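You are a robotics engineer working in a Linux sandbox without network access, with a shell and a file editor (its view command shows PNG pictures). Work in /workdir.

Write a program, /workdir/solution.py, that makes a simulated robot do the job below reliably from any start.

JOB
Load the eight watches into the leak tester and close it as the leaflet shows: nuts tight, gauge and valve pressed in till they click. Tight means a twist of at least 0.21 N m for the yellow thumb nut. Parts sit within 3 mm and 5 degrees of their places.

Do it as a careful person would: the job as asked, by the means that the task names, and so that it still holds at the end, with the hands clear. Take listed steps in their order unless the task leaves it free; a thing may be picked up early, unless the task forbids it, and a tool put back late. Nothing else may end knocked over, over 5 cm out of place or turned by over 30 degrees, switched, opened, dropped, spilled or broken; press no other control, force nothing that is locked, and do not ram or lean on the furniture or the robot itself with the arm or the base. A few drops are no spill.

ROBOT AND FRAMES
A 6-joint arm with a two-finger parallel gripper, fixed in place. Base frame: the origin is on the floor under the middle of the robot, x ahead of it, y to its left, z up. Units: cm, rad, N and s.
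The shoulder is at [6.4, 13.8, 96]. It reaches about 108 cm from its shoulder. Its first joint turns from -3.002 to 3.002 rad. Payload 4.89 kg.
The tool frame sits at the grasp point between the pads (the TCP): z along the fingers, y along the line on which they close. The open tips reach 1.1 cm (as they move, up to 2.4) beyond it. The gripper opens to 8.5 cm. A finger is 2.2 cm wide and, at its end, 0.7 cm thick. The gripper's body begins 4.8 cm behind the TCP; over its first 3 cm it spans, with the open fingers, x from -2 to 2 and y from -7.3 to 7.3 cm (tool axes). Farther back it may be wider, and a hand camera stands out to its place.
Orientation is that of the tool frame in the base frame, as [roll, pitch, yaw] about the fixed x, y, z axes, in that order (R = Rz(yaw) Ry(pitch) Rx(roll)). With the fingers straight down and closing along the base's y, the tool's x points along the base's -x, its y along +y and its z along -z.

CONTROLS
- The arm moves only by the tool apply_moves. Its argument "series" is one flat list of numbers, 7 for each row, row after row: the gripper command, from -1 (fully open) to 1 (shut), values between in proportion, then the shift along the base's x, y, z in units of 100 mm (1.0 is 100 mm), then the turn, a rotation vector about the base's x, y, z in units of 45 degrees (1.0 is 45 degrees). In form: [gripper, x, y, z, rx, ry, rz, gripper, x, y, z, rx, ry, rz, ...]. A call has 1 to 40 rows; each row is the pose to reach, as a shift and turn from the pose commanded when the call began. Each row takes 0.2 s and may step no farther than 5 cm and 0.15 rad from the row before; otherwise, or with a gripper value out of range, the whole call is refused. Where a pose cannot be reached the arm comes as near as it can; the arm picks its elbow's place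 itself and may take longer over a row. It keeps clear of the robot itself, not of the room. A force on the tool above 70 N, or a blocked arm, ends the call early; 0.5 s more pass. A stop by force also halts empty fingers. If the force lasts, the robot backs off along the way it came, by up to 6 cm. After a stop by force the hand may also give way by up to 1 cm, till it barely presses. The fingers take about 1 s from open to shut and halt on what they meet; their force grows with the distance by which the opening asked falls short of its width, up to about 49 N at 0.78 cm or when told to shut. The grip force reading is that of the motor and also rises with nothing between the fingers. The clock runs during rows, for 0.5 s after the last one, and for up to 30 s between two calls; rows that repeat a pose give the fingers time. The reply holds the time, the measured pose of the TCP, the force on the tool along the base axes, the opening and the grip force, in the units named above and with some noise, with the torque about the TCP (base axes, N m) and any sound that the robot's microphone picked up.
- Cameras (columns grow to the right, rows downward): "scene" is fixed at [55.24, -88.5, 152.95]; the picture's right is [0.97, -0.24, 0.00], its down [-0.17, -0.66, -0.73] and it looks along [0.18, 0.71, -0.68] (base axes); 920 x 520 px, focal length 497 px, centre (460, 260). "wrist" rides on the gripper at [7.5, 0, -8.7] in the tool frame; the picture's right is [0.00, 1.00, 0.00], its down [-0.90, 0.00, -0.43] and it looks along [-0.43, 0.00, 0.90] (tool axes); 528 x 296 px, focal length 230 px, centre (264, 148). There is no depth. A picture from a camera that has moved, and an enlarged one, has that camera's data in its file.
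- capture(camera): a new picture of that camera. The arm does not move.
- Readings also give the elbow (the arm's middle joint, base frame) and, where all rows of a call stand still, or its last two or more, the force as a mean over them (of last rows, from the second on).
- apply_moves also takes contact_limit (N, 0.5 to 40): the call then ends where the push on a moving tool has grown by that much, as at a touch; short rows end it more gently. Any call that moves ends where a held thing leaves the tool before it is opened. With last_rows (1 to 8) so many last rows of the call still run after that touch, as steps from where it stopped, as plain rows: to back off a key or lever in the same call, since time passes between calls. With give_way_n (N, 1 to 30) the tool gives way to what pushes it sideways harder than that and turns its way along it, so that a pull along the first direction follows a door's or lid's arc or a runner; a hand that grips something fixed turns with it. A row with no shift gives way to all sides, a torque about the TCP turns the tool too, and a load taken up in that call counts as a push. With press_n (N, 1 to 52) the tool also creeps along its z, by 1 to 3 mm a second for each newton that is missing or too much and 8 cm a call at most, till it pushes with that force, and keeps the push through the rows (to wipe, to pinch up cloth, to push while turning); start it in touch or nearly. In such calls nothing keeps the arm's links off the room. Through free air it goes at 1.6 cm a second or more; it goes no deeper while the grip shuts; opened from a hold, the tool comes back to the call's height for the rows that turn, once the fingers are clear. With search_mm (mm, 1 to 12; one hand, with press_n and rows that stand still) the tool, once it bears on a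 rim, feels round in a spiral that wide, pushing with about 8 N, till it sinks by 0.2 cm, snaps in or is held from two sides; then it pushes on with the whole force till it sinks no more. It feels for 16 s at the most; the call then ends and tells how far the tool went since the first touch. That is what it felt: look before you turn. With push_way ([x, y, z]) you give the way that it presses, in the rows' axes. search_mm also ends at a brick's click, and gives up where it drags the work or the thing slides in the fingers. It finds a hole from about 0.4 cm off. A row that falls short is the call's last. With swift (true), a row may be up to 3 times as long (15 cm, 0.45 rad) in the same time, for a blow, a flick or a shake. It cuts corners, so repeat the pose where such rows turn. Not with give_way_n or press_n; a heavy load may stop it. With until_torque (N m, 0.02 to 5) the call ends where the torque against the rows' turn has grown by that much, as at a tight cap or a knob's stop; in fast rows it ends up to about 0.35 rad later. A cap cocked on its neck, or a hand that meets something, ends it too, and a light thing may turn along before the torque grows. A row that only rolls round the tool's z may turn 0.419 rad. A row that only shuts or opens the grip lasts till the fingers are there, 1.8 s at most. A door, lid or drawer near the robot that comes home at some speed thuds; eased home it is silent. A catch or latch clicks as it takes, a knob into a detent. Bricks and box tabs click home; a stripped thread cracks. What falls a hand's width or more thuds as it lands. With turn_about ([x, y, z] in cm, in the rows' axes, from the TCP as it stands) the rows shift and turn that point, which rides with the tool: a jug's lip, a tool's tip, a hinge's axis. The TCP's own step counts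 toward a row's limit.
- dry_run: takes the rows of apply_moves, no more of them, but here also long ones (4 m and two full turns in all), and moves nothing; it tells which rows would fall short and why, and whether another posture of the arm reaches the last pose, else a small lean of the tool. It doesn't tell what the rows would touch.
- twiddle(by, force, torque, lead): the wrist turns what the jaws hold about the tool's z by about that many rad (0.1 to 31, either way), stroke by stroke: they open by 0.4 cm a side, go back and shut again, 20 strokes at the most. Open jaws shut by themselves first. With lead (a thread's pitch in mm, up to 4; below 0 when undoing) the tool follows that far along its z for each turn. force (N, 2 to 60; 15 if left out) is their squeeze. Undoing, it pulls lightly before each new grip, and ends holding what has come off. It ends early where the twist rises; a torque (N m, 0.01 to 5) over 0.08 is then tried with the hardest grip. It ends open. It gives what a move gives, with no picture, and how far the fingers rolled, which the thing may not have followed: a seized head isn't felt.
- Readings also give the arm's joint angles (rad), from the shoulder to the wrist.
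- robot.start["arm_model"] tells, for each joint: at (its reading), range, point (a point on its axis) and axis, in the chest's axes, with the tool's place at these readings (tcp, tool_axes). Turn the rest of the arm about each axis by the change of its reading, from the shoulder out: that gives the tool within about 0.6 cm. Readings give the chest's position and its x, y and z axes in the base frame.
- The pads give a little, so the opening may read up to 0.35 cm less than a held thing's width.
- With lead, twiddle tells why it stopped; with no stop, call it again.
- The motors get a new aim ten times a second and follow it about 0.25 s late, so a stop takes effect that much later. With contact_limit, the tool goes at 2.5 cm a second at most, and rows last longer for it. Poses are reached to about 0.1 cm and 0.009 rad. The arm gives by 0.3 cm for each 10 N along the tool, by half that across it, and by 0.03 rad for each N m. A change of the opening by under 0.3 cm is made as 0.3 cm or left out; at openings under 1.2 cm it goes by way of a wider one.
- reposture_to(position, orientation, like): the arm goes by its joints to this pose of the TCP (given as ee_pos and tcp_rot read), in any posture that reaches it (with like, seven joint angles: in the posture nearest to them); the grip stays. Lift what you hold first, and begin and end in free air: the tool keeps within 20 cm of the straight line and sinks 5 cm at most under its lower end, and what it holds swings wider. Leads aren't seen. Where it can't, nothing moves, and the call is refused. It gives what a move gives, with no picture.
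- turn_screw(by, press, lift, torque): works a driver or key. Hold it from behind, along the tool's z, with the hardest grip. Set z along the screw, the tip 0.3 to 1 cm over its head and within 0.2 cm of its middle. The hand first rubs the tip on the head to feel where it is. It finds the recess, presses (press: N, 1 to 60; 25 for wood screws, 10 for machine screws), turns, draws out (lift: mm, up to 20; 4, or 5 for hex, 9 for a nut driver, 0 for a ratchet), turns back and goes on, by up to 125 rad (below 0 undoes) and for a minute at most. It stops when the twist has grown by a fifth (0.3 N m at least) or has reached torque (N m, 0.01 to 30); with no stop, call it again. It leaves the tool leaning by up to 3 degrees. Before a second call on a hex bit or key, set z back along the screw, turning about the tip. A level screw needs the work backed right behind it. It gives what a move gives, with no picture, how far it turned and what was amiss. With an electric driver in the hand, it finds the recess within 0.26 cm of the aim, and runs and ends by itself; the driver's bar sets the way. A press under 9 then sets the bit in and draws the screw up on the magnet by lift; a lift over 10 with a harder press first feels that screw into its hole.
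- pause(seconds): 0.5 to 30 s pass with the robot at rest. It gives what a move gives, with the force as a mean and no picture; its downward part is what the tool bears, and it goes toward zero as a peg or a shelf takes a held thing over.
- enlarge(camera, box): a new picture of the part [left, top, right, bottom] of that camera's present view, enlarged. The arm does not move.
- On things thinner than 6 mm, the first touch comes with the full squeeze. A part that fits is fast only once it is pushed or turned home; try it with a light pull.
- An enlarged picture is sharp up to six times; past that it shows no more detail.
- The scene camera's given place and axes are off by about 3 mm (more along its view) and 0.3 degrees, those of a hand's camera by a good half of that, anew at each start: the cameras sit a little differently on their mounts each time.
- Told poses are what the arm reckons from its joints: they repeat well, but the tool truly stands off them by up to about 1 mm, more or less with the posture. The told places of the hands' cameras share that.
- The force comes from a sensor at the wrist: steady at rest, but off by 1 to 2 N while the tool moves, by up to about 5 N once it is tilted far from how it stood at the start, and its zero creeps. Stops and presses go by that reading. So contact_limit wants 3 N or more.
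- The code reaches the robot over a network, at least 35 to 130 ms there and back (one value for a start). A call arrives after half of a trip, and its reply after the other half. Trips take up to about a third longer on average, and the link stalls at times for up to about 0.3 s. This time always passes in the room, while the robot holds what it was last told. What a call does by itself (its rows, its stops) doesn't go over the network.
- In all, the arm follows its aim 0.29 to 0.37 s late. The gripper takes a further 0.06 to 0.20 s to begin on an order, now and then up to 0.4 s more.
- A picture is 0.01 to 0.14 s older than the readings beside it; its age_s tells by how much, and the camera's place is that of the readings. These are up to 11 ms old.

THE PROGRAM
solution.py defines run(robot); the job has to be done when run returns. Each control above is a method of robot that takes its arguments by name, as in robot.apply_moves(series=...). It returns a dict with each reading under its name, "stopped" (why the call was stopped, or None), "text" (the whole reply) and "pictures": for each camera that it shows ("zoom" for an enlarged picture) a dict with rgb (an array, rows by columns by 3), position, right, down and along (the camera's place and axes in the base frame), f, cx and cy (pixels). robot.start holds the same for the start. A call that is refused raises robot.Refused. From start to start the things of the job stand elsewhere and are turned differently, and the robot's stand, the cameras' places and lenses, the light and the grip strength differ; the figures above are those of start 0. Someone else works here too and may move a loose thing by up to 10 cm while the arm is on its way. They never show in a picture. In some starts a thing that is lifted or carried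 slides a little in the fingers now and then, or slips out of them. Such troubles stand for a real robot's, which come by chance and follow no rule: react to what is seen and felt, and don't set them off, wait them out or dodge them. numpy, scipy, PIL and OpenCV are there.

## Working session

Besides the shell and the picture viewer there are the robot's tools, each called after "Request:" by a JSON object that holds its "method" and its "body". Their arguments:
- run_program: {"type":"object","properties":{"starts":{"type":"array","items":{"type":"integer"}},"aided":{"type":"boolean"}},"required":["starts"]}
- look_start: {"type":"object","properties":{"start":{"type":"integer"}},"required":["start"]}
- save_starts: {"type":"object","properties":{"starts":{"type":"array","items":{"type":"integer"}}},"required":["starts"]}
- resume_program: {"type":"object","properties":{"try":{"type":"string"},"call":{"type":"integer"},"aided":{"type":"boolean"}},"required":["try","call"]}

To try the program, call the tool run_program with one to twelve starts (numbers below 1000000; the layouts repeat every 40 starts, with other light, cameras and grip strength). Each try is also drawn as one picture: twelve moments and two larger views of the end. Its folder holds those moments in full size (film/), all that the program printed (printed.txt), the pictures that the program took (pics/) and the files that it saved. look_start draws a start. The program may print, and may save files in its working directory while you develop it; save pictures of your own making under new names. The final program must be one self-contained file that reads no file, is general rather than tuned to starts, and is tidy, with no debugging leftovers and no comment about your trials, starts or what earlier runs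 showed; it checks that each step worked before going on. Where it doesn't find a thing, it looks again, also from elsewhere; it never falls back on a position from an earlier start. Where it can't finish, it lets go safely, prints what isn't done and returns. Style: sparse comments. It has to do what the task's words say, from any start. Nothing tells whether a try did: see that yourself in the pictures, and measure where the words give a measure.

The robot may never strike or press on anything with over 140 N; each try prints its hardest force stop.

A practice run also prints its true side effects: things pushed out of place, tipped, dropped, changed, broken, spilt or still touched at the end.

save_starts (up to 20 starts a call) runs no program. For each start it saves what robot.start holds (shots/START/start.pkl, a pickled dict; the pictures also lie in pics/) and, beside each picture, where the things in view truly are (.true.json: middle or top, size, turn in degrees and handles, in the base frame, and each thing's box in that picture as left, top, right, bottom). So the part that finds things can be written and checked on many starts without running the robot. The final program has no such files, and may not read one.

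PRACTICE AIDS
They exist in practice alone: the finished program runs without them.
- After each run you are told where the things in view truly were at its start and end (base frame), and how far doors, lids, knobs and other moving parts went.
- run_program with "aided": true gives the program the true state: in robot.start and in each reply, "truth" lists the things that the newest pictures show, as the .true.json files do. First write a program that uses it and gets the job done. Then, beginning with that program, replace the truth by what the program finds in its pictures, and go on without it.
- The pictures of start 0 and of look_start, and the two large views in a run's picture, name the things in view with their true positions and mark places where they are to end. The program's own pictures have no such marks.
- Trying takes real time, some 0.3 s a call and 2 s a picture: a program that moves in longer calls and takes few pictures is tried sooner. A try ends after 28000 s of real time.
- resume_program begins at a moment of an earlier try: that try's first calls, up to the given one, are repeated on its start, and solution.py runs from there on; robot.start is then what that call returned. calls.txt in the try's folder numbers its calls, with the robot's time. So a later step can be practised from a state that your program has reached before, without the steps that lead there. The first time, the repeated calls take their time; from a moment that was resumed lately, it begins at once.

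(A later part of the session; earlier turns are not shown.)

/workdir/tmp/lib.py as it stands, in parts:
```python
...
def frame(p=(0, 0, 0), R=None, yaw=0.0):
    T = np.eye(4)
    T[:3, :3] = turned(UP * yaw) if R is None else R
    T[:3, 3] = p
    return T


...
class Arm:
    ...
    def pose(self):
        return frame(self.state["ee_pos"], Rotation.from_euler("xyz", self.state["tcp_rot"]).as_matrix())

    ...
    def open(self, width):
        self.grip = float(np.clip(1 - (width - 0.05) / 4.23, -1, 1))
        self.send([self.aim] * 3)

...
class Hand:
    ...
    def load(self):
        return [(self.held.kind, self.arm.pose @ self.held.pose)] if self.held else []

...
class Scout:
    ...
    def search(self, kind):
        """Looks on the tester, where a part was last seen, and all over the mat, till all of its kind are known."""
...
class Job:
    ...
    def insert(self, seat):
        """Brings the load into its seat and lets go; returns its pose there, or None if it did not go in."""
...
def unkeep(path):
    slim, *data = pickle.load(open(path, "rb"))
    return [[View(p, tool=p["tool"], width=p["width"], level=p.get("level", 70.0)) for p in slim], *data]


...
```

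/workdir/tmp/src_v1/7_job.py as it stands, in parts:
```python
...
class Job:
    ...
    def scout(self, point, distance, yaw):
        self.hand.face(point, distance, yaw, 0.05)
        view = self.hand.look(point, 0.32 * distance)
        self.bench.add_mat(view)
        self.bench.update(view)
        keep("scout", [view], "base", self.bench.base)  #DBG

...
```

```bash
cd /workdir && cat src/7_scout.py src/9_debug.py build.py; ls tmp/*.py; cat tmp/drop.py
```

```text
class Scout:
    def __init__(self, hand):
        self.hand, self.arm, self.bench = hand, hand.arm, None
        self.reference, self.upset = None, False

    def find_tester(self):
        hand, scene = self.hand, View(self.hand.robot.start["pictures"]["scene"])
        mat = largest(mat_cells(scene))
        centre = np.median(CELLS[mat], axis=0) if mat.sum() > 500 else np.append(1.5 * self.arm.pose[:2, 3], BENCH)
        ahead = bearing(centre - self.arm.hip)
        for inward, aside in ((12, 0), (4, 25), (4, -25), (22, 0), (12, 50), (12, -50)):
            point = centre - inward * heading(ahead) + aside * heading(ahead + PI / 2)
            self.arm.move(hand.facing(point, 52, bearing(point - self.arm.hip), 0.1))
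            view = hand.look()
            likely = seeds(view, "base", BENCH, view.uncovered([]))
            fits = [match(view, "base", place, BENCH, 2.0) for place, _ in likely]
            best = max((fit for fit in fits if fit.seen > 200), key=lambda fit: fit.support, default=None)
            log("base", best)  #DBG
            if best and best.support > 0.6:
                plate = carry(best.pose, heading(np.arange(24) * PI / 12) * 8 + UP * PLATE_TOP)
                grey = np.median(view.sample(view.rgb, view.project(plate)), axis=0)
                hand.gain = grey.mean() / grey
                self.bench = hand.bench = Bench(best.pose)
                self.bench.add_mat(scene)
                return
        raise Trouble("the tester was not found")

    def survey(self):
        hand, bench, yaw = self.hand, self.bench, yaw_of(self.bench.base)
        for ahead in (14, 24):
            if bench.leaflet_foot is None:
                hand.face(carry(bench.base, (ahead, 0, 0)), 56, yaw, 0.15)
                view = hand.look()
                bench.add_mat(view)
                bench.find_leaflet(view)
        views = []
        for turn, lean in ((-1.5, 0.0), (-0.8, 0.5), (0.0, 0.0), (0.8, 0.5), (1.5, 0.0), (2.4, -0.45)):
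            hand.face(carry(bench.base, UP * 2), 27, yaw + turn, lean)
            views.append(hand.look())
        hand.mount, bench.base = calibrate(views, bench.base)
        bench.z = bench.base[2, 3]
        keep("calib", views, "base", bench.base)  #DBG
        spots = carry(bench.base, [(-13, 36, 0), (8, 36, 0), (8, -3, 0), (-13, -3, 0), (-13, -43, 0), (8, -43, 0)])
        hand.level = np.median([self.look_at(spot, 48, yaw).level for spot in spots])
        log("map", show(bench.base), hand.level, *["\n   %s r%.2f" % (fit, fit.rank) for fit in sorted(bench.loose, key=lambda f: f.kind)])  #DBG
        self.record()

    def look_at(self, point, distance, yaw):
        self.hand.face(point, distance, yaw, 0.05)
        view = self.hand.look(point, 0.32 * distance)
        self.bench.add_mat(view)
        self.bench.update(view)
        keep("scout", [view], "base", self.bench.base)  #DBG
        return view

    def top_view(self):
        middle = carry(self.bench.base, UP * 4)
        self.hand.face(middle, 38, yaw_of(self.bench.base) - 1.5, -0.2)
        return self.hand.look(middle, 14.5)

    def record(self):
        self.reference = self.top_view()

    def check_tester(self, kind, turn):
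        bench, view = self.bench, self.top_view()
        steps = np.arange(-15.0, 15.0, 0.12)
        places = np.dstack(np.meshgrid(steps, steps, [3.0], indexing="ij")) + bench.base[:3, 3]
        free = np.minimum(*(v.sample(v.uncovered(bench.known), v.project(places)) for v in (view, self.reference)))
        spots = blobs(changed(view, self.reference, places) & (free > 0.5), places, 0.8, 30.0)
        spots = [spot for spot in spots if bench.on_tester(spot, 2.0)]
        log("changes", np.round(spots, 1).tolist())  #DBG
        keep("top", [view, self.reference], kind, bench.base)  #DBG
        self.upset |= bool(spots)
        if spots and kind in LARGE and kind in bench.last_seen:
            self.inspect_from_above(kind, bench.last_seen[kind], turn)
        for spot in spots[:3]:
            if bench.lacking(kind) > 0:
                self.inspect(kind, bench.landings(kind, view.eye, spot), turn)

    def measure(self, kind, middles, turn=0.0, hints=()):
        """How a part lies that has its middle near one of some points, or None."""
        bench, shape = self.bench, SHAPES[kind]
        point = middles[0] + UP * min(2.0, (middles[-1][2] - middles[0][2]) / 2)
        views = self.hand.views_around(point, shape.radius + 3.2, yaw_of(bench.base) + turn)
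        if len(views) < 2:
            return None
        others = [(other, T) for other, T in bench.tester + bench.known
                  if apart(T, frame(point)) < SHAPES[other].radius + 12]
        twins = [shape.middle(T) for other, T in others if other == kind]

        def possible(fit):
            sunk = bench.z - carry(fit.pose, shape.hull)[:, 2].min()
            new = all(np.linalg.norm(fit.middle - twin) > 0.8 for twin in twins)
            return new and sunk < (0.6 if kind in LARGE else 0.35)

        fits = [polish(views, kind, T, others, 0.3) for T in hints]
        fits = list(filter(possible, fits + [other for fit in fits for other in lookalikes(views, fit, others)]))
        for middle in middles:
            if not any(fit.merit > 0.8 for fit in fits):
                fits += filter(possible, locate(views, kind, middle, others))
        best = max(fits, key=lambda fit: fit.evidence, default=Fit(kind, np.eye(4)))
        log("INSPECT", np.round(middles[0], 1), len(middles), best, truth_near(self.hand.robot, kind, point))  #DBG
        keep("inspect", views, kind, best.pose, middles, others)  #DBG
        good = best.support > (0.55 if kind == "watch" else 0.45) and best.colour > 0.55
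        return best if good and best.seen > (150 if kind in LARGE else 40) else None

    def inspect(self, kind, middles, turn=0.0, hints=()):
        fit = self.measure(kind, middles, turn, hints)
        if fit:
            self.bench.enter(fit)

    def inspect_from_above(self, kind, place, turn):
        self.inspect(kind, self.bench.landings(kind, place + UP * 40, place), turn)

    def search(self, kind):
        """Looks on the tester, where a part was last seen, and all over the mat, till all of its kind are known."""
        bench = self.bench
        last = bench.last_seen.get(kind, bench.base[:3, 3]) * [1, 1, 0] + UP * bench.z
        log("SEARCH", kind, bench.lacking(kind))  #DBG
        for turn, shift in ((0.0, 0.0), (1.5, 9.0), (-1.5, 4.0)):
            raster = [(x + shift, y + 2 * shift, 0) for x in range(-36, 37, 18) for y in range(-96, 97, 24)]
            spots = [p for p in carry(bench.base, raster) if bench.inland(p) > -2 and not bench.behind_leaflet(p)
                     and np.linalg.norm((p - self.arm.hip)[:2]) < 112]
            tried = []
            self.check_tester(kind, turn)
            for spot in [last] + sorted(spots, key=lambda p: np.linalg.norm(p - last)):
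                if bench.lacking(kind) <= 0:
                    return
                view = self.look_at(spot, 36, yaw_of(bench.base) + turn)
                for place in sorted(bench.oddities(view, kind), key=lambda p: np.linalg.norm(p - last)):
                    if bench.lacking(kind) > 0 and all(np.linalg.norm(place - p) > 2.5 for p in tried):
                        tried.append(place)
                        self.inspect(kind, bench.landings(kind, view.eye, place), turn)
                if spot is last and kind in LARGE and bench.lacking(kind) > 0:
                    self.inspect_from_above(kind, last, turn)

    def finds_more(self, kind):
        lacking = self.bench.lacking(kind)
        if lacking > 0:
            self.search(kind)
        return self.bench.lacking(kind) < lacking

    def check_seat(self, place):
        for kind in self.bench.last_seen:
            if kind in SMALL and self.bench.lacking(kind) > 0:
                self.inspect_from_above(kind, place, 0.8)
import pickle, time
LOG = []
FAST = False


def log(*a):
    if not LOG:
        LOG.append(open("log.txt", "w"))
    print(*a, file=LOG[0], flush=True)


def extra(state):
    known = ("time", "ee_pos", "tcp_rot", "force", "mean force", "moment", "grip_width", "grasp_force", "joint", "elbow", "chest", "stopped")
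    return " | ".join(l[:200] for l in state["text"].split("\n") if not l.startswith(known))


def show(T):
    return "[%.2f %.2f %.2f y%.1f t%.1f]" % (*T[:3, 3], np.degrees(yaw_of(T)), np.degrees(tilt_of(T)))


KEPT = [0]


def keep(tag, views, *data):
    KEPT[0] += 1
    slim = [dict(rgb=np.clip(v.rgb, 0, 255).astype(np.uint8), f=v.f, cx=v.centre[0], cy=v.centre[1], position=v.eye, right=v.pose[:3, 0], down=v.pose[:3, 1], along=v.pose[:3, 2], tool=v.tool, width=2 * v.hand[0, 0, 1], level=v.level) for v in views]
    pickle.dump((slim, *data), open("k%03d_%s_%s.pkl" % (KEPT[0], tag, data[0]), "wb"))


def unkeep(path):
    slim, *data = pickle.load(open(path, "rb"))
    return [[View(p, tool=p["tool"], width=p["width"], level=p.get("level", 70.0)) for p in slim], *data]


def truth_near(robot, kind, point):
    word = {"ring": "sealing ring", "lid": "pressure lid"}.get(kind, kind)
    near = [t for t in getattr(robot, "seen", []) if word in t["name"] and "centre" in t]
    near.sort(key=lambda t: np.linalg.norm(np.array(t["centre"]) - point))
    return "TRUTH " + str([(t["centre"], t.get("yaw"), t.get("tilt")) for t in near[:1]])


class Counted:
    def __init__(self, robot):
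        self.inner, self.start, self.calls = robot, robot.start, 0
        self.Refused, self.seen, self.now = robot.Refused, [], robot.start
        if RESUME:
            self.start = pickle.load(open(RESUME, "rb"))["start"]

    def __getattr__(self, name):
        def call(**k):
            self.calls += 1
            r = getattr(self.inner, name)(**k)
            if r.get("truth"):
                self.seen = r["truth"]
            return r
        return call


def checkpoint(job, name):
    hand, bench = job.hand, job.bench
    state = dict(calls=job.robot.calls, done=job.done, lens=hand.lens, mount=hand.mount, gain=hand.gain, level=hand.level, aim=job.arm.aim, grip=job.arm.grip, start=START[0],
                 bench={k: v for k, v in vars(bench).items() if k != "loose"}, loose=[vars(f) for f in bench.loose])
    pickle.dump(state, open("c%03d.pkl" % job.robot.calls, "wb"))
    log("\n=====", name, "call", job.robot.calls, "time", job.arm.state["time"], "cpu %.0f" % time.process_time())


START = [None]


def resumed(robot):
    if not RESUME:
        START[0] = {k: v for k, v in robot.start.items()}
        return None
    state = pickle.load(open(RESUME, "rb"))
    now, robot.start, robot.calls = getattr(robot, "now", {}), state["start"], state["calls"]
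    START[0] = state["start"]
    job = Job(robot)
    job.done, hand = state["done"], job.hand
    hand.lens, hand.mount, hand.gain, job.arm.aim, job.arm.grip = (state[k] for k in ("lens", "mount", "gain", "aim", "grip"))
    if "ee_pos" in now:
        job.arm.state = now
    if job.arm.aim is None:
        job.arm.aim = job.arm.pose
    hand.level = state.get("level", 70.0)
    job.scout.bench = hand.bench = job.bench = Bench(state["bench"]["base"])
    vars(job.bench).update(state["bench"])
    for d in state["loose"]:
        job.bench.loose.append(Fit(d["kind"], d["pose"]))
        vars(job.bench.loose[-1]).update(d)
    job.planner = Planner(job.arm, job.bench)
    kinds = [k for k, _ in job.bench.fitted]
    if "lid" not in kinds and "watch" in kinds[-6:] and kinds[-1] != "disc":
        disc = [T for kind, T in job.bench.fitted if kind == "disc"][-1]
        job.pockets = Seat("watch", [disc @ frame(heading(a) * POCKET + UP * DISC_PLATE, yaw=a) for a in np.arange(4) * PI / 2], 0.5)
    if "ee_pos" in now:
        job.scout.record()
    return job
import sys,glob,re,os
final='final' in sys.argv
extra=[a for a in sys.argv[1:] if a.endswith('.py')]
parts=[open(f).read().strip('\n') for f in sorted(glob.glob('/workdir/src/[0-8]*.py'))]
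if not final: parts.append(open('/workdir/src/9_debug.py').read().strip('\n'))
res=[a for a in sys.argv[1:] if a.endswith('.pkl')]
if not final: parts.append('RESUME = %r' % (os.path.abspath(res[0]) if res else None))
if 'fast' in sys.argv: parts.append('FAST = True')
parts+=[open(f).read() for f in extra]
text='\n\n\n'.join(parts)+'\n'
if final: text=''.join(l for l in text.splitlines(True) if '#DBG' not in l)
open('/workdir/tmp/lib.py' if 'lib' in sys.argv else '/workdir/solution.py','w').write(text)
compile(text,'solution.py','exec')
tmp/after_drop.py
tmp/cfg.py
tmp/cfg2.py
tmp/cfg3.py
tmp/cmp.py
tmp/collect.py
tmp/cr.py
tmp/dk.py
tmp/drop.py
tmp/e.py
tmp/e1.py
tmp/e2.py
tmp/e3.py
tmp/exp1.py
tmp/fg.py
tmp/final_before_tidy.py
tmp/giveup.py
tmp/lib.py
tmp/lib_old.py
tmp/low.py
tmp/relay.py
tmp/stop.py
tmp/t1.py
tmp/t10.py
tmp/t11.py
tmp/t12.py
tmp/t13.py
tmp/t14.py
tmp/t15.py
tmp/t16.py
tmp/t17.py
tmp/t18.py
tmp/t2.py
tmp/t3.py
tmp/t4.py
tmp/t5.py
tmp/t6.py
tmp/t7.py
tmp/t8.py
tmp/t9.py
tmp/weak.py
tmp/ws.py
import random
RNG = random.Random()
_go = Hand.go
DROPS = Counter()


def test_go(self, *goals, **options):
    """Practice only: lets go on purpose on the way to the tester, to exercise the recovery."""
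    if self.held and len(goals) > 6 and self.bench.on_tester(goals[-1][:3, 3], 3.0):
        kind = self.held.kind
        key = kind, len(self.bench.fitted)
        if not DROPS:
            RNG.seed(SEED + int(abs(self.bench.base[:2, 3]).sum()))
            DROPS[None] = 1
        DROPS[key] += 1
        if DROPS[key] == 1 and RNG.random() < CHANCE.get(kind, 0):
            over = [k for k, T in enumerate(goals) if self.bench.on_tester((T @ self.held.pose)[:3, 3], 0.0)]
            k = RNG.choice(over) if over and RNG.random() < OVER else RNG.randrange(1, len(goals))
            _go(self, *goals[:k + 1], **options)
            if kind in SMALL and RNG.random() < TUMBLE:
                T = self.arm.aim
                S = about(T[:3, 3], T[:3, 1] * RNG.choice((-1, 1)) * RNG.uniform(0.3, 0.7)) @ T
                self.arm.move(self.arm.within(self.raised(S) if not self.bench.on_tester(T[:3, 3], 10) else self.raised(shifted(S, UP * 2))))
            self.arm.grip = max(-1.0, 1 - (self.held.width + 1.6) / 4.23)
            self.arm.move(*goals[k + 1:k + 3] if self.arm.aim is goals[k] else [self.arm.aim], rest=4, pace=2.5)
            log("TESTDROP", kind)
            raise Slipped
    return _go(self, *goals, **options)


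Hand.go = test_go
_choose = Job.choose


def test_choose(self, kind, goals):
    for p in [p for p in self.bench.loose if p.inspected and tilt_of(p.pose) > 0.5 and p.kind == kind == "watch" and not self.bench.on_tester(p.middle, 1.0)]:
        plan = self.planner.direct(p, goals) or self.planner.indirect(p, goals)
        log("TESTRIGHT", p, plan is not None)
        if plan:
            return plan
    return _choose(self, kind, goals)


Job.choose = test_choose
```

```bash
cd /workdir && cat src/3_arm.py src/4_bench.py; ls runs/031_start129 | head -50; ls runs/031_start138 | grep -v '^k' 
```

```text
class Arm:
    def __init__(self, robot):
        self.robot, self.state = robot, robot.start
        model = robot.start["arm_model"]
        point, side = np.array(model["point"]), np.array(model["axis"][1])

        def length(a, b):
            return np.linalg.norm(np.cross(point[b] - point[a], side))

        self.hip = point[0] + robot.start["chest position"]
        self.offset = (point[5] - point[0]) @ side
        self.span, self.wrist = length(1, 3) + length(3, 4), length(4, 6) * np.sqrt(0.5)
        self.tool = np.linalg.norm(np.array(model["tcp"]) - point[6]) + self.wrist
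        self.roll_limit = model["range"][6][1] - 0.06
        self.aim, self.grip, self.heard = self.pose, -1.0, ""

    @property
    def pose(self):
        return frame(self.state["ee_pos"], Rotation.from_euler("xyz", self.state["tcp_rot"]).as_matrix())

    @property
    def width(self):
        return self.state["grip_width"]

    def posture(self, p, z):
        """The wrist's centre from the hip, the arm's heading and the way of the link before the wrist."""
        centre = p - self.tool * z - self.hip
        swing = bearing(centre) - np.arcsin(min(1.0, self.offset / np.linalg.norm(centre[:2])))
        return centre, swing, unit(np.cross(z, heading(swing + PI / 2)))

    def underside(self, T):
        centre, swing, link = self.posture(T[:3, 3], T[:3, 2])
        joint, aside = centre - self.wrist * link, -self.offset * heading(swing + PI / 2)
        spine = np.array([centre, joint, joint + aside / 2] + [(joint + aside) * k for k in (1.0, 0.9, 0.8, 0.7)])
        ball = np.vstack([-UP * 5.5, heading(np.arange(6) * PI / 3) * 4.5 - UP * 3.5])
        return (self.hip + spine[:, None] + ball).reshape(-1, 3)

    def solve(self, p, z):
        """Spare reach, and the tool's x axis at zero roll, for a TCP and finger direction."""
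        centre, swing, link = self.posture(p, z)
        joint = centre - self.wrist * link
        reach = np.hypot(joint @ heading(swing), joint[2])
        return min(self.span - reach, reach - 18.0), -link

    def roll(self, T):
        zero = self.solve(T[:3, 3], T[:3, 2])[1]
        return np.arctan2(np.cross(zero, T[:3, 0]) @ T[:3, 2], zero @ T[:3, 0])

    def spare(self, T):
        return self.solve(T[:3, 3], T[:3, 2])[0]

    def reaches(self, T, margin=0.5):
        return self.spare(T) > margin and abs(self.roll(T)) < self.roll_limit

    def within(self, T, margin=0.8):
        for _ in range(12):
            lack = margin - self.spare(T)
            if lack > 0.01:
                T = shifted(T, -lack * heading(bearing(T[:3, 3] - self.hip)))
        return T

    def between(self, A, B, t):
        p = A[:3, 3] + t * (B[:3, 3] - A[:3, 3])
        turn, roll = rotvec(B[:3, :3] @ A[:3, :3].T), self.roll(B) - self.roll(A)
        if np.linalg.norm(turn) < 0.5 and abs(roll) < 2.0:
            return frame(p, turned(t * turn) @ A[:3, :3])
        z = unit(A[:3, 2] + t * (B[:3, 2] - A[:3, 2]))
        x = turned(z * (self.roll(A) + t * roll)) @ self.solve(p, z)[1]
        return frame(p, np.column_stack([x, np.cross(z, x), z]))

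    def steps(self, A, B, pace):
        turn = max(np.linalg.norm(rotvec(B[:3, :3] @ A[:3, :3].T)), abs(self.roll(B) - self.roll(A)))
        n = int(np.ceil(max(np.linalg.norm(B[:3, 3] - A[:3, 3]) / pace, turn / 0.12, 1)))
        while True:
            poses = [self.between(A, B, (k + 1) / n) for k in range(n)]
            if all(np.linalg.norm(rotvec(b[:3, :3] @ a[:3, :3].T)) < 0.135 for a, b in zip([A] + poses, poses)):
                return poses
            n += 1 + n // 6

    def send(self, poses, **options):
        start, rows = self.aim, []
        for T in poses:
            turn = rotvec(T[:3, :3] @ start[:3, :3].T)
            rows += [self.grip, *(T[:3, 3] - start[:3, 3]) / 10, *turn / (PI / 4)]
        self.state = self.robot.apply_moves(series=[float(v) for v in rows], **options)
        self.aim = poses[-1]
        self.heard += "".join(line for line in self.state["text"].splitlines() if line.startswith("heard"))
        log("  move", len(poses), options, np.round(self.aim[:3, 3], 2), self.state["ee_pos"], self.state["force"], self.width, self.state["stopped"] and self.state["stopped"][:70], extra(self.state))  #DBG
        return self.state["stopped"]

    def move(self, *goals, pace=4.0, rest=1, **options):
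        """Goes through the goals; returns why the arm stopped early, or None."""
        poses = []
        for goal in goals:
            poses += self.steps(poses[-1] if poses else self.aim, goal, pace)
        poses = [self.within(T, 0.1) for T in poses]
        poses += poses[-1:] * rest
        while poses:
            n, start = 1, self.aim
            while n < min(len(poses), 40) and np.linalg.norm(rotvec(poses[n][:3, :3] @ start[:3, :3].T)) < 2.0:
                n += 1
            stopped = self.send(poses[:n], **options)
            if stopped:
                self.aim = self.nearest([start] + poses[:n])
                return stopped
            poses = poses[n:]
        return None

    def nearest(self, poses):
        here, best = self.pose, []
        for A, B in zip(poses, poses[1:]):
            way = B[:3, 3] - A[:3, 3]
            t = np.clip((here[:3, 3] - A[:3, 3]) @ way / (way @ way + 1e-9), 0, 1)
            best.append(self.between(A, B, t))
        T = min(best, key=lambda T: np.linalg.norm(T - here))
        return T if np.linalg.norm(T - here) < 0.3 else here

    def resync(self):
        """In free air the tool stands where it is commanded."""
        here = self.pose
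        off = np.linalg.norm(here[:3, 3] - self.aim[:3, 3])
        turn = np.linalg.norm(rotvec(here[:3, :3] @ self.aim[:3, :3].T))
        self.aim = self.between(self.aim, here, 1.0 if off > 0.14 or turn > 0.014 else 0.3)

    def open(self, width):
        self.grip = float(np.clip(1 - (width - 0.05) / 4.23, -1, 1))
        self.send([self.aim] * 3)

    @property
    def latched(self):
        """Whether a catch was heard to take, and not to let go again."""
        return max(self.heard.rfind("snap"), self.heard.rfind("click")) > self.heard.rfind("pop")

    @property
    def empty(self):
        """Whether the fingers have come as far as they were told to."""
        asked = 4.23 * (1 - self.grip) + 0.05
        return self.width < 0.2 or (self.width < asked + 0.06 and self.state["grasp_force"] < 10)
COUNTS = {"ring": 1, "disc": 2, "lid": 1, "block": 1, "barrel": 1, "nut": 3, "spacer": 2, "valve": 1, "gauge": 1,
          "watch": 8}
CELLS = np.dstack(np.meshgrid(np.arange(-30.0, 130), np.arange(-120.0, 120), [BENCH], indexing="ij"))


def mat_cells(view):
    ahead = (CELLS - view.eye) @ view.pose[:3, 2] > 5
    return (view.sample(view.mask("mat"), view.project(CELLS)) > 0.6) & ahead


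def cells_of(points, fine=1):
    cells = np.round((points[:, :2] - CELLS[0, 0, :2]) * fine).astype(int)
    return tuple(np.clip(cells, 0, np.array(CELLS.shape[:2]) * fine - 1).T)


def widened(image, cells):
    return cv2.dilate(image, cv2.getStructuringElement(cv2.MORPH_ELLIPSE, (2 * cells + 1,) * 2))


def largest(mask):
    count, labels, stats, _ = cv2.connectedComponentsWithStats(mask.astype(np.uint8))
    return labels == 1 + stats[1:, cv2.CC_STAT_AREA].argmax() if count > 1 else mask


def overlapping(kind, place, fits):
    body = {"lid": 7.4, "block": 2.0, "gauge": 1.0, "watch": 1.9}
    return [fit for fit in fits if np.linalg.norm((fit.middle - place)[:2])
            < 0.75 * sum(body.get(k, SHAPES[k].radius) for k in (kind, fit.kind))]


class Bench:
    """What is known to lie where: the tester with its fitted parts, the loose parts, the leaflet."""

    def __init__(self, base):
        self.base, self.z = base, base[2, 3]
        self.loose, self.fitted, self.fixed = [], [], []
        self.mat = np.zeros(CELLS.shape[:2], bool)
        self.leaflet = np.zeros((0, 3))
        self.leaflet_foot, self.last_seen = None, {}

    def add_mat(self, view):
        self.mat |= cv2.morphologyEx(mat_cells(view).astype(np.uint8), cv2.MORPH_OPEN, np.ones((3, 3))) > 0
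        self.outline = cv2.convexHull(CELLS[largest(self.mat)][:, :2].astype(np.float32))

    def inland(self, place):
        return cv2.pointPolygonTest(self.outline, (float(place[0]), float(place[1])), True)

    def find_leaflet(self, view):
        """Takes the lower edge of the large bare patch behind the tester for the leaflet's foot."""
        local = np.dstack(np.meshgrid(np.arange(12.5, 42, 0.5), np.arange(-32, 32, 0.5), [0.0], indexing="ij"))
        white = view.sample(view.mask("white") * view.uncovered(self.tester), view.project(carry(self.base, local)))
        patch = largest(cv2.morphologyEx((white > 0.5).astype(np.uint8), cv2.MORPH_OPEN, np.ones((2, 2))) > 0)
        hull = cv2.convexHull(local[patch][:, :2].astype(np.float32)) if patch.sum() > 150 else np.zeros((0, 1, 2))
        corners = cv2.approxPolyDP(hull, 1.0, True)[:, 0] if len(hull) else []
        sides = [(a, b) for a, b in zip(corners, np.roll(corners, -1, 0))
                 if a[1] - b[1] > max(18, 2 * abs(a[0] - b[0]))]
        if sides:
            a, b = (np.append(p, 0.0) for p in max(sides, key=lambda side: side[0][1] - side[1][1]))
            along = unit(b - a)
            self.leaflet_foot = carry(self.base, [a - 2 * along, b + 2 * along])
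            slope = self.base[:3, :3] @ np.cross(UP, along) * 0.45 + UP
            foot = np.linspace(*self.leaflet_foot, 45)
            self.leaflet = np.vstack([foot + slope * h for h in np.arange(0.0, 30.0)])
            log("leaflet", a, b)  #DBG

    def behind_leaflet(self, place):
        if self.leaflet_foot is None:
            return False
        a, b = self.leaflet_foot
        return np.cross(b - a, place - a)[2] > 0 and -0.15 < (place - a) @ (b - a) / ((b - a) @ (b - a)) < 1.15

    @property
    def tester(self):
        return [("base", self.base)] + self.fitted

    @property
    def fallen(self):
        return [fit for fit in self.loose if fit.inspected and self.on_tester(fit.middle, 1.0)]

    @property
    def ceiling(self):
        tops = [carry(fit.pose, SHAPES[fit.kind].cloud)[:, 2].max() for fit in self.loose if fit.inspected]
        return max(tops + [self.z + STUD_TOP]) + 2.0

    def things(self, but=None):
        return self.tester + self.fixed + [(fit.kind, fit.pose) for fit in self.loose if fit is not but]

    def all_of(self, kind):
        return sorted((fit for fit in self.loose if fit.kind == kind), key=lambda fit: -fit.rank)

    def sure_of(self, kind):
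        return [fit for fit in self.sure if fit.kind == kind]

    def lacking(self, kind):
        return self.wanted(kind) - len(self.sure_of(kind))

    def obstacles(self, near, things, reach=25.0):
        points = np.vstack([carry(T, SHAPES[kind].cloud) for kind, T in things] + [self.leaflet])
        return points[np.linalg.norm(points[:, :2] - near[:2], axis=1) < reach]

    def heights(self, things, fine):
        points = self.obstacles(self.base[:3, 3], things, 200.0)
        heights = np.full(np.array(self.mat.shape) * fine, self.z, np.float32)
        np.maximum.at(heights, cells_of(points, fine), points[:, 2])
        return heights

    def relief(self):
        """The height to stay above at each half centimetre. Any low part may be anywhere, the barrel near its place."""
        barrels = [("barrel", shifted(fit.pose, 10 * heading(a)))
                   for fit in self.all_of("barrel") for a in np.arange(16) * PI / 8]
        return np.maximum(widened(self.heights(self.things() + barrels, 2), 3), self.z + 3.5)

    def landings(self, kind, eye, place):
        """Where a fallen part seen toward a place may have its middle: on what lies there, or caught higher."""
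        path = eye + np.outer(np.arange(8.0, 120.0, 0.25), unit(place - eye))
        heights, shape = self.heights(self.tester + self.known, 1), SHAPES[kind]
        tops = cv2.medianBlur(heights, 3), widened(heights, int(shape.radius)) + 4.0 * (kind == "barrel")
        ends = [(path[:, 2] < top[cells_of(path)] + shape.height / 2 + 0.4).argmax() for top in tops]
        stride = 18 if kind in LARGE else 8
        return path[np.arange(ends[0], ends[1] - stride // 2, -stride)]

    def oddities(self, view, kind):
        things, colour, radius = self.tester + self.fixed + self.known, CUES[kind][0], SHAPES[kind].radius
        odd = view.mask("bare") * (1 - view.mask("blue")) * view.uncovered([(k, T) for k, T in things if k != "lid"])
        if colour in ("red", "orange", "gold", "blue"):
            alike = [(k, T) for k, T in things if k in CUES and CUES[k][0] == colour]
            odd = np.maximum(odd, view.mask(colour) * view.uncovered(alike))
        odd, places = view.plan(odd, self.z + 1.0, 0.15)
        inside = np.zeros(self.mat.shape, np.uint8)
        cv2.fillConvexPoly(inside, (self.outline[:, 0] - CELLS[0, 0, :2])[:, ::-1].astype(np.int32), 1)
        inside = cv2.erode(inside, np.ones((3, 3)))[cells_of(places.reshape(-1, 3))].reshape(odd.shape)
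        spots = blobs(odd * inside > 0.5, places, 0.4 * radius, 1.3 * radius + 1.5)
        return [spot for spot in spots if not self.behind_leaflet(spot)]

    def free_spots(self, part, hip):
        taken = ~self.mat
        taken[cells_of(self.obstacles(hip, self.things(part), 150.0))] = True
        space = cv2.distanceTransform((~taken).astype(np.uint8), cv2.DIST_L2, 5)[::2, ::2] - SHAPES[part.kind].radius
        spots, away = CELLS[::2, ::2] * [1, 1, 0] + UP * self.z, np.linalg.norm(CELLS[::2, ::2, :2] - hip[:2], axis=2)
        cost = np.linalg.norm(spots - part.middle, axis=2) - 6 * np.minimum(space, 5.0) + 10 * np.maximum(away - 86, 0)
        margin, farthest = (0.8, 97.0) if part.kind in LARGE else (2.0, 86.0)
        good = (space > margin) & (away > 50) & (away < farthest)
        return spots[good][np.argsort(cost[good])]

    def near(self, fit):
        things = self.tester + [(other.kind, other.pose) for other in self.sure if other is not fit]
        return [(kind, T) for kind, T in things if apart(T, fit.pose) < SHAPES[kind].radius + 12]

    @property
    def sure(self):
        return [fit for fit in self.loose if fit.rank > 0.9]

    @property
    def known(self):
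        return [(fit.kind, fit.pose) for fit in self.sure]

    def shown(self, view, fit, load):
        probes = fit.middle + 0.9 * min(SHAPES[fit.kind].radius, 7.4) * heading(np.arange(12) * PI / 6)
        return view.sees(probes, self.near(fit) + load).mean()

    def on_tester(self, place, margin=0.0):
        return abs(carry(inverse(self.base), place)[:2]).max() < 11.0 + margin

    def possible(self, place):
        return self.inland(place) > 0.5 and not self.behind_leaflet(place) and not self.on_tester(place)

    def update(self, view, load=()):
        load = list(load)
        for fit in list(self.loose):
            if self.shown(view, fit, load) > 0.8:
                again = settle([view], fit.kind, fit.pose, self.near(fit) + load)
                unlike = again.merit < 0.35 and (again.support < 0.45 or again.colour < 0.3)
                if again.support < 0.3 if fit.inspected else unlike:
                    self.forget(fit)
                elif view.scale(fit.middle) > 0.9 * fit.scale and not fit.inspected:
                    fit.pose, fit.scale = again.pose, view.scale(fit.middle)
        for kinds in (LARGE, SMALL):
            sure, found = [fit for fit in self.sure if kinds is SMALL or fit.kind != "block"], []
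            unknown = view.uncovered(self.tester + self.known + load + (self.fixed if kinds is SMALL else []))
            for kind in (kind for kind in kinds if self.wanted(kind, load)):
                for place, cue in seeds(view, kind, self.z, unknown):
                    if self.possible(place) and not overlapping(kind, place, sure):
                        fit = match(view, kind, place, self.z, 1.5 if kind == "gauge" else 0.9, self.tester + load)
                        fit.rank, fit.scale = fit.merit + 0.3 * cue, view.scale(place)
                        if self.possible(fit.middle) and self.shown(view, fit, load) > 0.6:
                            found.append(fit)
            for fit in sorted(found, key=lambda fit: -fit.rank):
                rivals = overlapping(fit.kind, fit.middle, self.loose)
                if fit.rank > max([0.8 if kinds is LARGE else 0.62] + [rival.rank + 0.02 for rival in rivals]):
                    self.loose = [other for other in self.loose if other not in rivals] + [fit]
        self.loose = [fit for kind in COUNTS for k, fit in enumerate(self.all_of(kind))
                      if k < self.wanted(kind, load) or fit.rank > 0.9]

    def vacate(self, fit):
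        self.loose.remove(fit)
        self.mat |= np.linalg.norm(CELLS[..., :2] - fit.middle[:2], axis=2) < SHAPES[fit.kind].radius + 1.5

    def forget(self, fit):
        log("forget", fit)  #DBG
        self.loose.remove(fit)
        self.last_seen[fit.kind] = fit.middle

    def examine(self, fit, views, afresh=False):
        """Measures a part in close pictures; False if they do not bear it out."""
        near = self.near(fit)
        best = refit(views, fit.kind, fit.pose, near, fit.inspected)
        if (afresh or best.merit < 0.7) and not fit.inspected:
            other = match(views[0], fit.kind, fit.middle, self.z, others=near)
            best = other if other.merit > best.merit + 0.05 else best
        log("close", best, "was", show(fit.pose))  #DBG
        keep("close", views, fit.kind, best.pose)  #DBG
        if best.support < 0.45 if fit.inspected else best.merit < 0.7:
            self.forget(fit)
            return False
        fit.pose, fit.rank, fit.scale = best.pose, max(fit.rank, best.merit + 0.3), views[0].scale(fit.middle)
        return True

    def enter(self, fit):
        fit.rank, fit.inspected = 1.4, True
        if fit.kind in ("spacer", "barrel") and fit.pose[:3, 2] @ (UP - unit(fit.middle) * [0.2, 0.2, 0]) < 0:
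            fit.pose = overturned(fit.kind, fit.pose)
        if tilt_of(fit.pose) * SHAPES[fit.kind].radius < 0.15 and abs(fit.pose[2, 3] - self.z) < 0.2:
            fit.pose = frame([*fit.pose[:2, 3], self.z], yaw=yaw_of(fit.pose))
        doubtful = overlapping(fit.kind, fit.middle, [other for other in self.loose if other not in self.sure])
        self.loose = [other for other in self.loose if other not in doubtful] + [fit]

    def neighbours(self, fit):
        gaps = [(apart(other.pose, fit.pose) - SHAPES[other.kind].radius, other) for other in self.loose
                if other is not fit and other.kind != "block"]
        return [other for gap, other in sorted(gaps, key=lambda pair: pair[0]) if gap < 8.0]

    def wanted(self, kind, load=()):
        return COUNTS[kind] - sum(other == kind for other, _ in self.fitted + list(load))
c031.pkl
c068.pkl
c110.pkl
c187.pkl
c205.pkl
c309.pkl
c438.pkl
c456.pkl
c493.pkl
calls.txt
film
film.png
k001_calib_base.pkl
k002_scout_base.pkl
k003_scout_base.pkl
k004_scout_base.pkl
k005_scout_base.pkl
k006_scout_base.pkl
k007_scout_base.pkl
k008_wide_ring.pkl
k009_close_ring.pkl
k010_grip_ring.pkl
k011_hand_ring.pkl
k012_wide_ring.pkl
k013_close_ring.pkl
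k014_grip_ring.pkl
k015_hand_ring.pkl
k016_hand_ring.pkl
k017_placed_ring.pkl
k018_wide_disc.pkl
k019_close_disc.pkl
k020_grip_disc.pkl
k021_hand_disc.pkl
k022_wide_disc.pkl
k023_close_disc.pkl
k024_grip_disc.pkl
k025_hand_disc.pkl
k026_placed_disc.pkl
k027_wide_watch.pkl
k028_close_watch.pkl
k029_grip_watch.pkl
k030_hand_watch.pkl
k031_placed_watch.pkl
k032_wide_watch.pkl
k033_close_watch.pkl
k034_grip_watch.pkl
k035_hand_watch.pkl
k036_placed_watch.pkl
k037_wide_watch.pkl
k038_close_watch.pkl
c031.pkl
c117.pkl
c190.pkl
c278.pkl
c296.pkl
c342.pkl
calls.txt
film
film.png
log.txt
pics
printed.txt
solution.py
```

```bash
cd /workdir && grep -n "=====" runs/031_start129/log.txt; awk '/===== lid/{f=1} f' runs/031_start129/log.txt | grep -v "^  move" | cut -c1-200 | head -40; sed -n 525,536p runs/031_start129/calls.txt | cut -c1-160; echo; grep -n "=====" runs/031_start138/log.txt; awk '/===== upper watches/{f=1} f' runs/031_start138/log.txt | grep -v "^  move" | cut -c1-200 | head -70; sed -n 447,458p runs/031_start138/calls.txt | cut -c1-160
```

```text
43:===== ring call 31 time 55.2 cpu 8
87:===== lower disc call 68 time 117.3 cpu 11
129:===== lower watches call 110 time 179.2 cpu 14
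220:===== lower spacer call 187 time 319.1 cpu 20
242:===== upper disc call 205 time 350.1 cpu 22
343:===== upper watches call 309 time 535.5 cpu 48
492:===== upper spacer call 438 time 768.5 cpu 62
514:===== barrel call 456 time 798.5 cpu 64
559:===== lid call 493 time 861.1 cpu 69
===== lid call 493 time 861.1 cpu 69

plan lid[86.41 -38.74 74.04 y16.2 t0.3] s0.96 c1.00 n178 final tool [86.39 -38.74 77.90 y166.2 t179.7] cost 0.42 0.8 goal [81.06 -18.63 82.61 y-0.1 t0.0]
close lid[86.46 -38.72 74.01 y16.2 t0.3] s0.87 c1.00 n231 was [86.45 -38.73 74.03 y16.2 t0.3]
closed 3.0 48.6
gripped lid[86.45 -38.69 74.04 y16.2 t0.2] s0.90 c1.00 n189 free [-0.00 0.00 0.01 y-0.0 t0.0] in tool [0.06 0.03 -0.03 y-0.0 t0.4]
TESTRELAY lid
in hand lid[80.05 -43.97 87.31 y16.1 t0.2] s0.84 c1.00 n191 same 0.79 of 0.90 change [0.02 -0.02 -0.04 y-0.1 t0.2] 
lowered [-0.03 -0.10 0.04 y-0.1 t0.1] [0.4, 0.2, -4.5]

plan lid[80.00 -44.00 74.01 y16.2 t0.0] s0.00 c0.00 n0 final tool [80.00 -44.00 77.87 y166.2 t180.0] cost 0.42 0.8 goal [81.06 -18.63 82.61 y-0.1 t0.0]
close lid[80.03 -44.10 74.00 y16.1 t0.2] s0.87 c1.00 n232 was [80.05 -44.11 74.01 y16.1 t0.1]
closed 3.0 49.0
gripped lid[80.06 -44.08 74.03 y16.0 t0.2] s0.89 c1.00 n193 free [-0.00 0.00 0.01 y0.0 t0.1] in tool [0.02 0.01 0.03 y0.1 t0.1]
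TESTDROP lid
SLIPPED lid [80.80 -25.41 86.75 y4.3 t0.2] 911.0 4.64 0.0 
SEARCH lid 1
changes [[81.1, -18.5, 77.0], [80.0, -31.0, 77.0], [76.8, -14.7, 77.0], [82.7, -19.7, 77.0], [79.2, -17.2, 77.0]]
INSPECT [ 80.8 -25.4  83.2] 2 lid[80.25 -23.56 80.55 y87.0 t17.2] s0.14 c0.51 n494 TRUTH []
INSPECT [ 81.  -18.2  84.4] 2 lid[79.82 -23.36 83.66 y85.0 t39.4] s0.17 c0.27 n606 TRUTH []
INSPECT [ 80.  -31.1  76.6] 3 lid[78.58 -28.23 79.12 y104.9 t42.6] s0.20 c0.86 n627 TRUTH []
INSPECT [ 77.3 -15.   81.9] 2 lid[76.82 -19.19 77.48 y119.1 t17.2] s0.12 c0.04 n345 TRUTH []
INSPECT [ 79.7 -30.2  77.7] 3 lid[79.22 -27.16 78.59 y98.5 t39.6] s0.19 c0.79 n627 TRUTH []
INSPECT [ 80.8 -25.4  83.3] 2 lid[80.37 -23.74 81.60 y83.5 t26.4] s0.13 c0.49 n504 TRUTH []
INSPECT [ 79.8 -28.4  77.6] 3 lid[78.35 -26.81 77.03 y102.6 t20.3] s0.17 c0.88 n590 TRUTH []
INSPECT [106.7  43.4  76. ] 1 lid[111.35 39.56 77.06 y22.0 t32.2] s0.13 c0.00 n575 TRUTH []
changes [[81.1, -18.5, 77.0], [80.0, -31.2, 77.0], [76.8, -14.7, 77.0], [70.8, -27.1, 77.0], [79.3, -17.2, 77.0]]
INSPECT [ 80.8 -25.4  83.2] 2 lid[79.00 -23.65 81.44 y96.5 t17.7] s0.12 c0.36 n544 TRUTH []
INSPECT [ 81.  -18.3  84.5] 2 lid[80.96 -18.59 81.96 y1.9 t2.6] s0.22 c0.09 n550 TRUTH []
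INSPECT [ 80.  -31.3  76.7] 3 lid[78.84 -27.93 79.13 y99.1 t45.9] s0.20 c0.73 n624 TRUTH []
INSPECT [ 77.3 -15.   81.9] 2 lid[77.31 -18.35 77.30 y1.7 t2.8] s0.16 c0.00 n289 TRUTH []
INSPECT [ 78.3 -26.7  77.5] 3 lid[79.11 -26.91 78.53 y95.4 t36.8] s0.21 c0.70 n619 TRUTH []
INSPECT [ 80.8 -25.4  83.3] 2 lid[79.08 -23.74 81.52 y95.9 t18.0] s0.13 c0.32 n548 TRUTH []
INSPECT [ 80.7 -25.7  82.1] 2 lid[80.74 -23.68 77.55 y87.7 t10.0] s0.15 c0.62 n425 TRUTH []
changes [[81.1, -18.5, 77.0], [80.0, -31.2, 77.0], [76.7, -14.5, 77.0], [85.1, -14.4, 77.0], [81.0, -12.3, 77.0], [82.3, -20.5, 77.0]]
INSPECT [ 80.8 -25.4  83.2] 2 lid[79.27 -24.30 80.45 y80.8 t35.3] s0.14 c0.47 n514 TRUTH []
INSPECT [ 81.  -18.2  84.4] 2 lid[79.71 -21.66 85.72 y68.5 t36.1] s0.19 c0.22 n611 TRUTH []
INSPECT [ 80.  -31.4  76.7] 3 lid[78.84 -27.56 79.07 y99.9 t41.8] s0.22 c0.72 n606 TRUTH []
INSPECT [ 77.3 -14.8  81.9] 2 lid[77.33 -19.43 77.05 y105.0 t4.8] s0.14 c0.00 n279 TRUTH []
INSPECT [ 79.4 -31.9  76.1] 4 lid[78.50 -26.82 76.73 y102.3 t17.7] s0.18 c0.79 n511 TRUTH []
525 902.1 s apply_moves
526 904.0 s apply_moves
527 904.1 s enlarge
528 904.1 s enlarge
529 904.2 s enlarge
530 908.9 s apply_moves
531 911.0 s apply_moves
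532 914.0 s apply_moves
533 914.0 s enlarge
534 918.2 s apply_moves
535 918.3 s enlarge
536 922.7 s apply_moves

44:===== ring call 31 time 55.5 cpu 8
143:===== lower disc call 117 time 203.8 cpu 16
216:===== lower watches call 190 time 349.7 cpu 34
322:===== lower spacer call 278 time 508.8 cpu 41
344:===== upper disc call 296 time 540.4 cpu 42
392:===== upper watches call 342 time 624.1 cpu 51
===== upper watches call 342 time 624.1 cpu 51

plan watch[55.84 -32.81 73.97 y136.0 t0.0] s0.77 c1.00 n100 final tool [55.84 -32.81 76.44 y136.0 t180.0] cost 0.42 0.8 goal [72.14 -13.48 79.99 y178.3 t0.1]
close watch[55.84 -32.81 73.97 y136.0 t0.0] s0.00 c0.00 n0 was [55.84 -32.81 73.97 y136.0 t0.0]
forget watch[55.84 -32.81 73.97 y136.0 t0.0] s0.77 c1.00 n100
DOUBT watch[55.84 -32.81 73.97 y136.0 t0.0] s0.77 c1.00 n100

plan watch[76.14 -31.66 73.96 y9.6 t0.1] s0.76 c1.00 n100 final tool [76.14 -31.66 76.43 y-170.4 t179.9] cost 0.59 0.8 goal [79.94 -13.70 80.00 y-1.7 t0.1]
close watch[76.16 -31.64 73.97 y10.0 t0.1] s1.00 c1.00 n100 was [76.14 -31.66 73.96 y9.6 t0.1]
closed 3.88 19.0
gripped watch[76.21 -31.67 73.99 y10.1 t0.0] s0.96 c1.00 n83 free [-0.00 -0.00 0.01 y-0.2 t0.4] in tool [-0.01 -0.00 -0.02 y-0.0 t0.2]
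crown 2.3 side -1
TESTDROP watch
SLIPPED watch [81.30 -13.74 88.17 y-1.5 t32.4] 667.7 5.48 0.0 
SEARCH watch 1
changes [[84.9, -13.0, 77.0], [78.1, -15.4, 77.0], [67.4, -7.0, 77.0], [73.2, -26.4, 77.0], [75.3, -22.5, 77.0], [71.9, -7.9, 77.0]]
INSPECT [ 84.9 -13.   77. ] 6 watch[83.77 -13.22 77.63 y-162.2 t78.7] s0.56 c0.77 n178 TRUTH []

plan watch[83.77 -13.22 77.63 y-162.2 t78.7] s0.56 c0.77 n178 RELAY tool [85.60 -12.67 79.35 y16.9 t157.1] cost 4.82 0.25 goal [70.00 6.00 73.98 y-133.2 t0.0]
close watch[83.43 -13.28 77.54 y-159.5 t81.3] s0.66 c1.00 n86 was [83.77 -13.22 77.63 y-162.2 t78.7]
closed 3.88 18.0
gripped watch[83.51 -13.29 77.60 y-153.1 t84.7] s0.62 c1.00 n69 free [0.01 0.00 0.01 y-0.1 t0.2] in tool [0.17 0.03 0.01 y0.7 t3.7]
in hand watch[69.92 5.85 87.37 y-134.0 t7.0] s0.99 c1.00 n84 same 0.54 of 0.62 change [0.14 0.01 -0.04 y-0.6 t6.7] SLID
in hand watch[69.77 5.82 88.10 y-134.0 t28.3] s0.99 c1.00 n84 same 0.99 of 0.62 change [-0.01 0.00 -0.01 y0.0 t0.8] 
lowered [-0.08 0.08 -0.06 y-0.0 t0.2] [1.2, 0.8, 0.3]
SEARCH watch 1
changes [[75.9, -14.1, 77.0], [78.3, -15.2, 77.0], [85.7, -19.5, 77.0], [75.3, -22.5, 77.0]]
INSPECT [ 75.9 -13.8  82. ] 1 watch[75.85 -14.34 81.54 y-177.0 t179.3] s0.40 c0.89 n140 TRUTH []
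INSPECT [ 78.1 -14.9  81.1] 1 watch[79.21 -13.30 80.39 y92.9 t177.5] s0.41 c1.00 n64 TRUTH []
INSPECT [ 85.8 -19.6  76.4] 1 watch[86.66 -17.74 76.77 y179.9 t129.6] s0.29 c1.00 n144 TRUTH []

plan watch[69.76 5.67 73.97 y45.8 t0.0] s0.83 c1.00 n100 final tool [69.77 5.67 76.44 y-134.2 t180.0] cost 0.45 0.8 goal [79.94 -13.70 80.00 y-1.7 t0.1]
close watch[69.74 5.72 73.96 y45.8 t0.1] s0.98 c1.00 n100 was [69.76 5.67 73.97 y45.8 t0.0]
closed 3.88 18.5
gripped watch[69.80 5.78 73.98 y45.9 t0.1] s1.00 c1.00 n83 free [0.00 -0.00 -0.00 y-0.1 t0.3] in tool [-0.07 -0.01 -0.00 y-0.0 t0.2]
crown 0.8 side -1
in hand watch[79.93 -13.72 82.23 y-1.5 t0.1] s0.96 c1.00 n83 same 0.96 of 1.00 change [-0.01 0.00 0.01 y0.1 t0.3] 
lowered [-0.01 -0.05 0.13 y0.2 t0.0] [0.8, 0.3, 2.2]
placed watch[79.84 -13.77 80.18 y-1.7 t5.7] s0.99 c1.00 n100 [-0.09 -0.07 0.18 y-0.0 t5.6]

plan watch[57.64 -38.95 73.97 y132.6 t0.0] s0.84 c1.00 n100 final tool [57.64 -38.95 76.44 y132.6 t180.0] cost 1.75 0.25 goal [72.14 -13.48 79.99 y178.3 t0.1]
close watch[57.68 -38.90 73.98 y132.4 t0.0] s1.00 c1.00 n100 was [57.64 -38.95 73.97 y132.6 t0.0]
closed 3.88 18.4
gripped watch[57.73 -38.92 73.99 y132.2 t0.1] s1.00 c1.00 n83 free [0.00 0.00 0.00 y-0.0 t0.1] in tool [-0.07 -0.00 0.04 y0.1 t0.1]
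crown 150.2 side 1
TESTDROP watch
SLIPPED watch [69.84 -20.17 89.08 y166.9 t32.4] 910.1 5.48 0.0 heard: thud
SEARCH watch 1
changes [[69.6, -19.9, 77.0]]
INSPECT [ 69.5 -20.   76.4] 5 watch[69.37 -20.01 75.86 y137.8 t7.2] s0.93 c0.96 n254 TRUTH []
Traceback (most recent call last):
  File "solution.py", line 2257, in run
    step()
    ~~~~^^
  File "solution.py", line 2186, in load_watches
    self.fill(self.pockets)
    ~~~~~~~~~^^^^^^^^^^^^^^
  File "solution.py", line 2021, in fill
    self.restore_watches()
    ~~~~~~~~~~~~~~~~~~~~^^
  File "solution.py", line 2054, in restore_watches
    self.fill(self.pockets)
    ~~~~~~~~~^^^^^^^^^^^^^^
  File "solution.py", line 2021, in fill
    self.restore_watches()
    ~~~~~~~~~~~~~~~~~~~~^^
  File "solution.py", line 2054, in restore_watches
    self.fill(self.pockets)
    ~~~~~~~~~^^^^^^^^^^^^^^
  File "solution.py", line 2024, in fill
447 897.3 s apply_moves
448 899.5 s apply_moves
449 901.0 s apply_moves
450 901.1 s enlarge
451 905.9 s apply_moves
452 907.9 s apply_moves
453 910.1 s apply_moves
454 914.0 s apply_moves
455 914.1 s enlarge
456 918.5 s apply_moves
457 918.6 s enlarge
458 923.5 s apply_moves
```

```bash
cd /workdir && ls runs/031_start129 | grep top_lid | head -3; ls runs/031_start138 | grep top_watch; cat tmp/after_drop.py; 
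cat > tmp/hook129.py <<'EOF'
_resumed = resumed


def resumed(robot):
    job = _resumed(robot)
    b = job.bench
    b.loose = [f for f in b.loose if f.kind != "lid"]
    b.last_seen["lid"] = np.array([80.8, -25.4, 88.5])
    job.scout.reference = unkeep("/workdir/runs/031_start129/k132_top_lid.pkl")[0][1]
    job.scout.search("lid")
    return job
EOF
cat > tmp/hook138.py <<'EOF'
_resumed = resumed


def resumed(robot):
    job = _resumed(robot)
    b = job.bench
    b.loose = [f for f in b.loose if not (f.kind == "watch" and min(np.linalg.norm(f.pose[:2, 3] - p) for p in ((55.8, -32.8), (76.1, -31.7), (57.6, -38.9))) < 2)]
    b.fitted.append(("watch", frame([79.94, -13.70, 80.00], yaw=np.radians(-1.7))))
    b.last_seen["watch"] = np.array([69.8, -20.2, 80])
    job.scout.reference = unkeep("/workdir/runs/031_start138/k113_top_watch.pkl")[0][1]
    job.scout.search("watch")
    return job
EOF
python3 - <<'EOF'
import pickle,sys
sys.path.insert(0,'/workdir/tmp')
s=pickle.load(open('/workdir/runs/031_start138/c342.pkl','rb'))
for d in s['loose']: print(d['kind'], d['pose'][:3,3].round(1), round(d['rank'],2))
EOF
```

```text
k132_top_lid.pkl
k156_top_lid.pkl
k178_top_lid.pkl
k052_top_watch.pkl
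k093_top_watch.pkl
k100_top_watch.pkl
k113_top_watch.pkl
_resumed = resumed
_record = Scout.record


def resumed(robot):
    Scout.record = lambda self: None
    job = _resumed(robot)
    Scout.record = _record
    job.arm.aim, job.arm.grip = job.arm.pose, 0.47
    for p in job.bench.all_of("barrel"):
        job.bench.loose.remove(p)
        job.bench.last_seen["barrel"] = job.arm.pose[:3, 3] - [0, 7, 4]
    job.scout.record()
    job.scout.upset = True
    return job


_steps = Job.steps
Job.steps = lambda self: _steps(self)[:9]
lid [ 83.3 -48.8  74. ] 1.25
block [ 57.5 -19.6  74. ] 1.29
barrel [86.6  7.  74. ] 1.19
nut [ 65.4 -29.5  74. ] 1.23
nut [ 76.8 -60.4  74. ] 1.23
nut [ 55.5 -69.2  74. ] 1.2
spacer [ 71.1 -29.3  74. ] 1.27
valve [ 50.4 -50.6  74.7] 1.08
gauge [ 63.3 -37.2  74. ] 0.99
watch [ 78.9 -70.8  74. ] 1.19
watch [ 55.8 -32.8  74. ] 1.07
watch [ 76.1 -31.7  74. ] 1.06
watch [ 57.3 -50.6  74. ] 0.98
```

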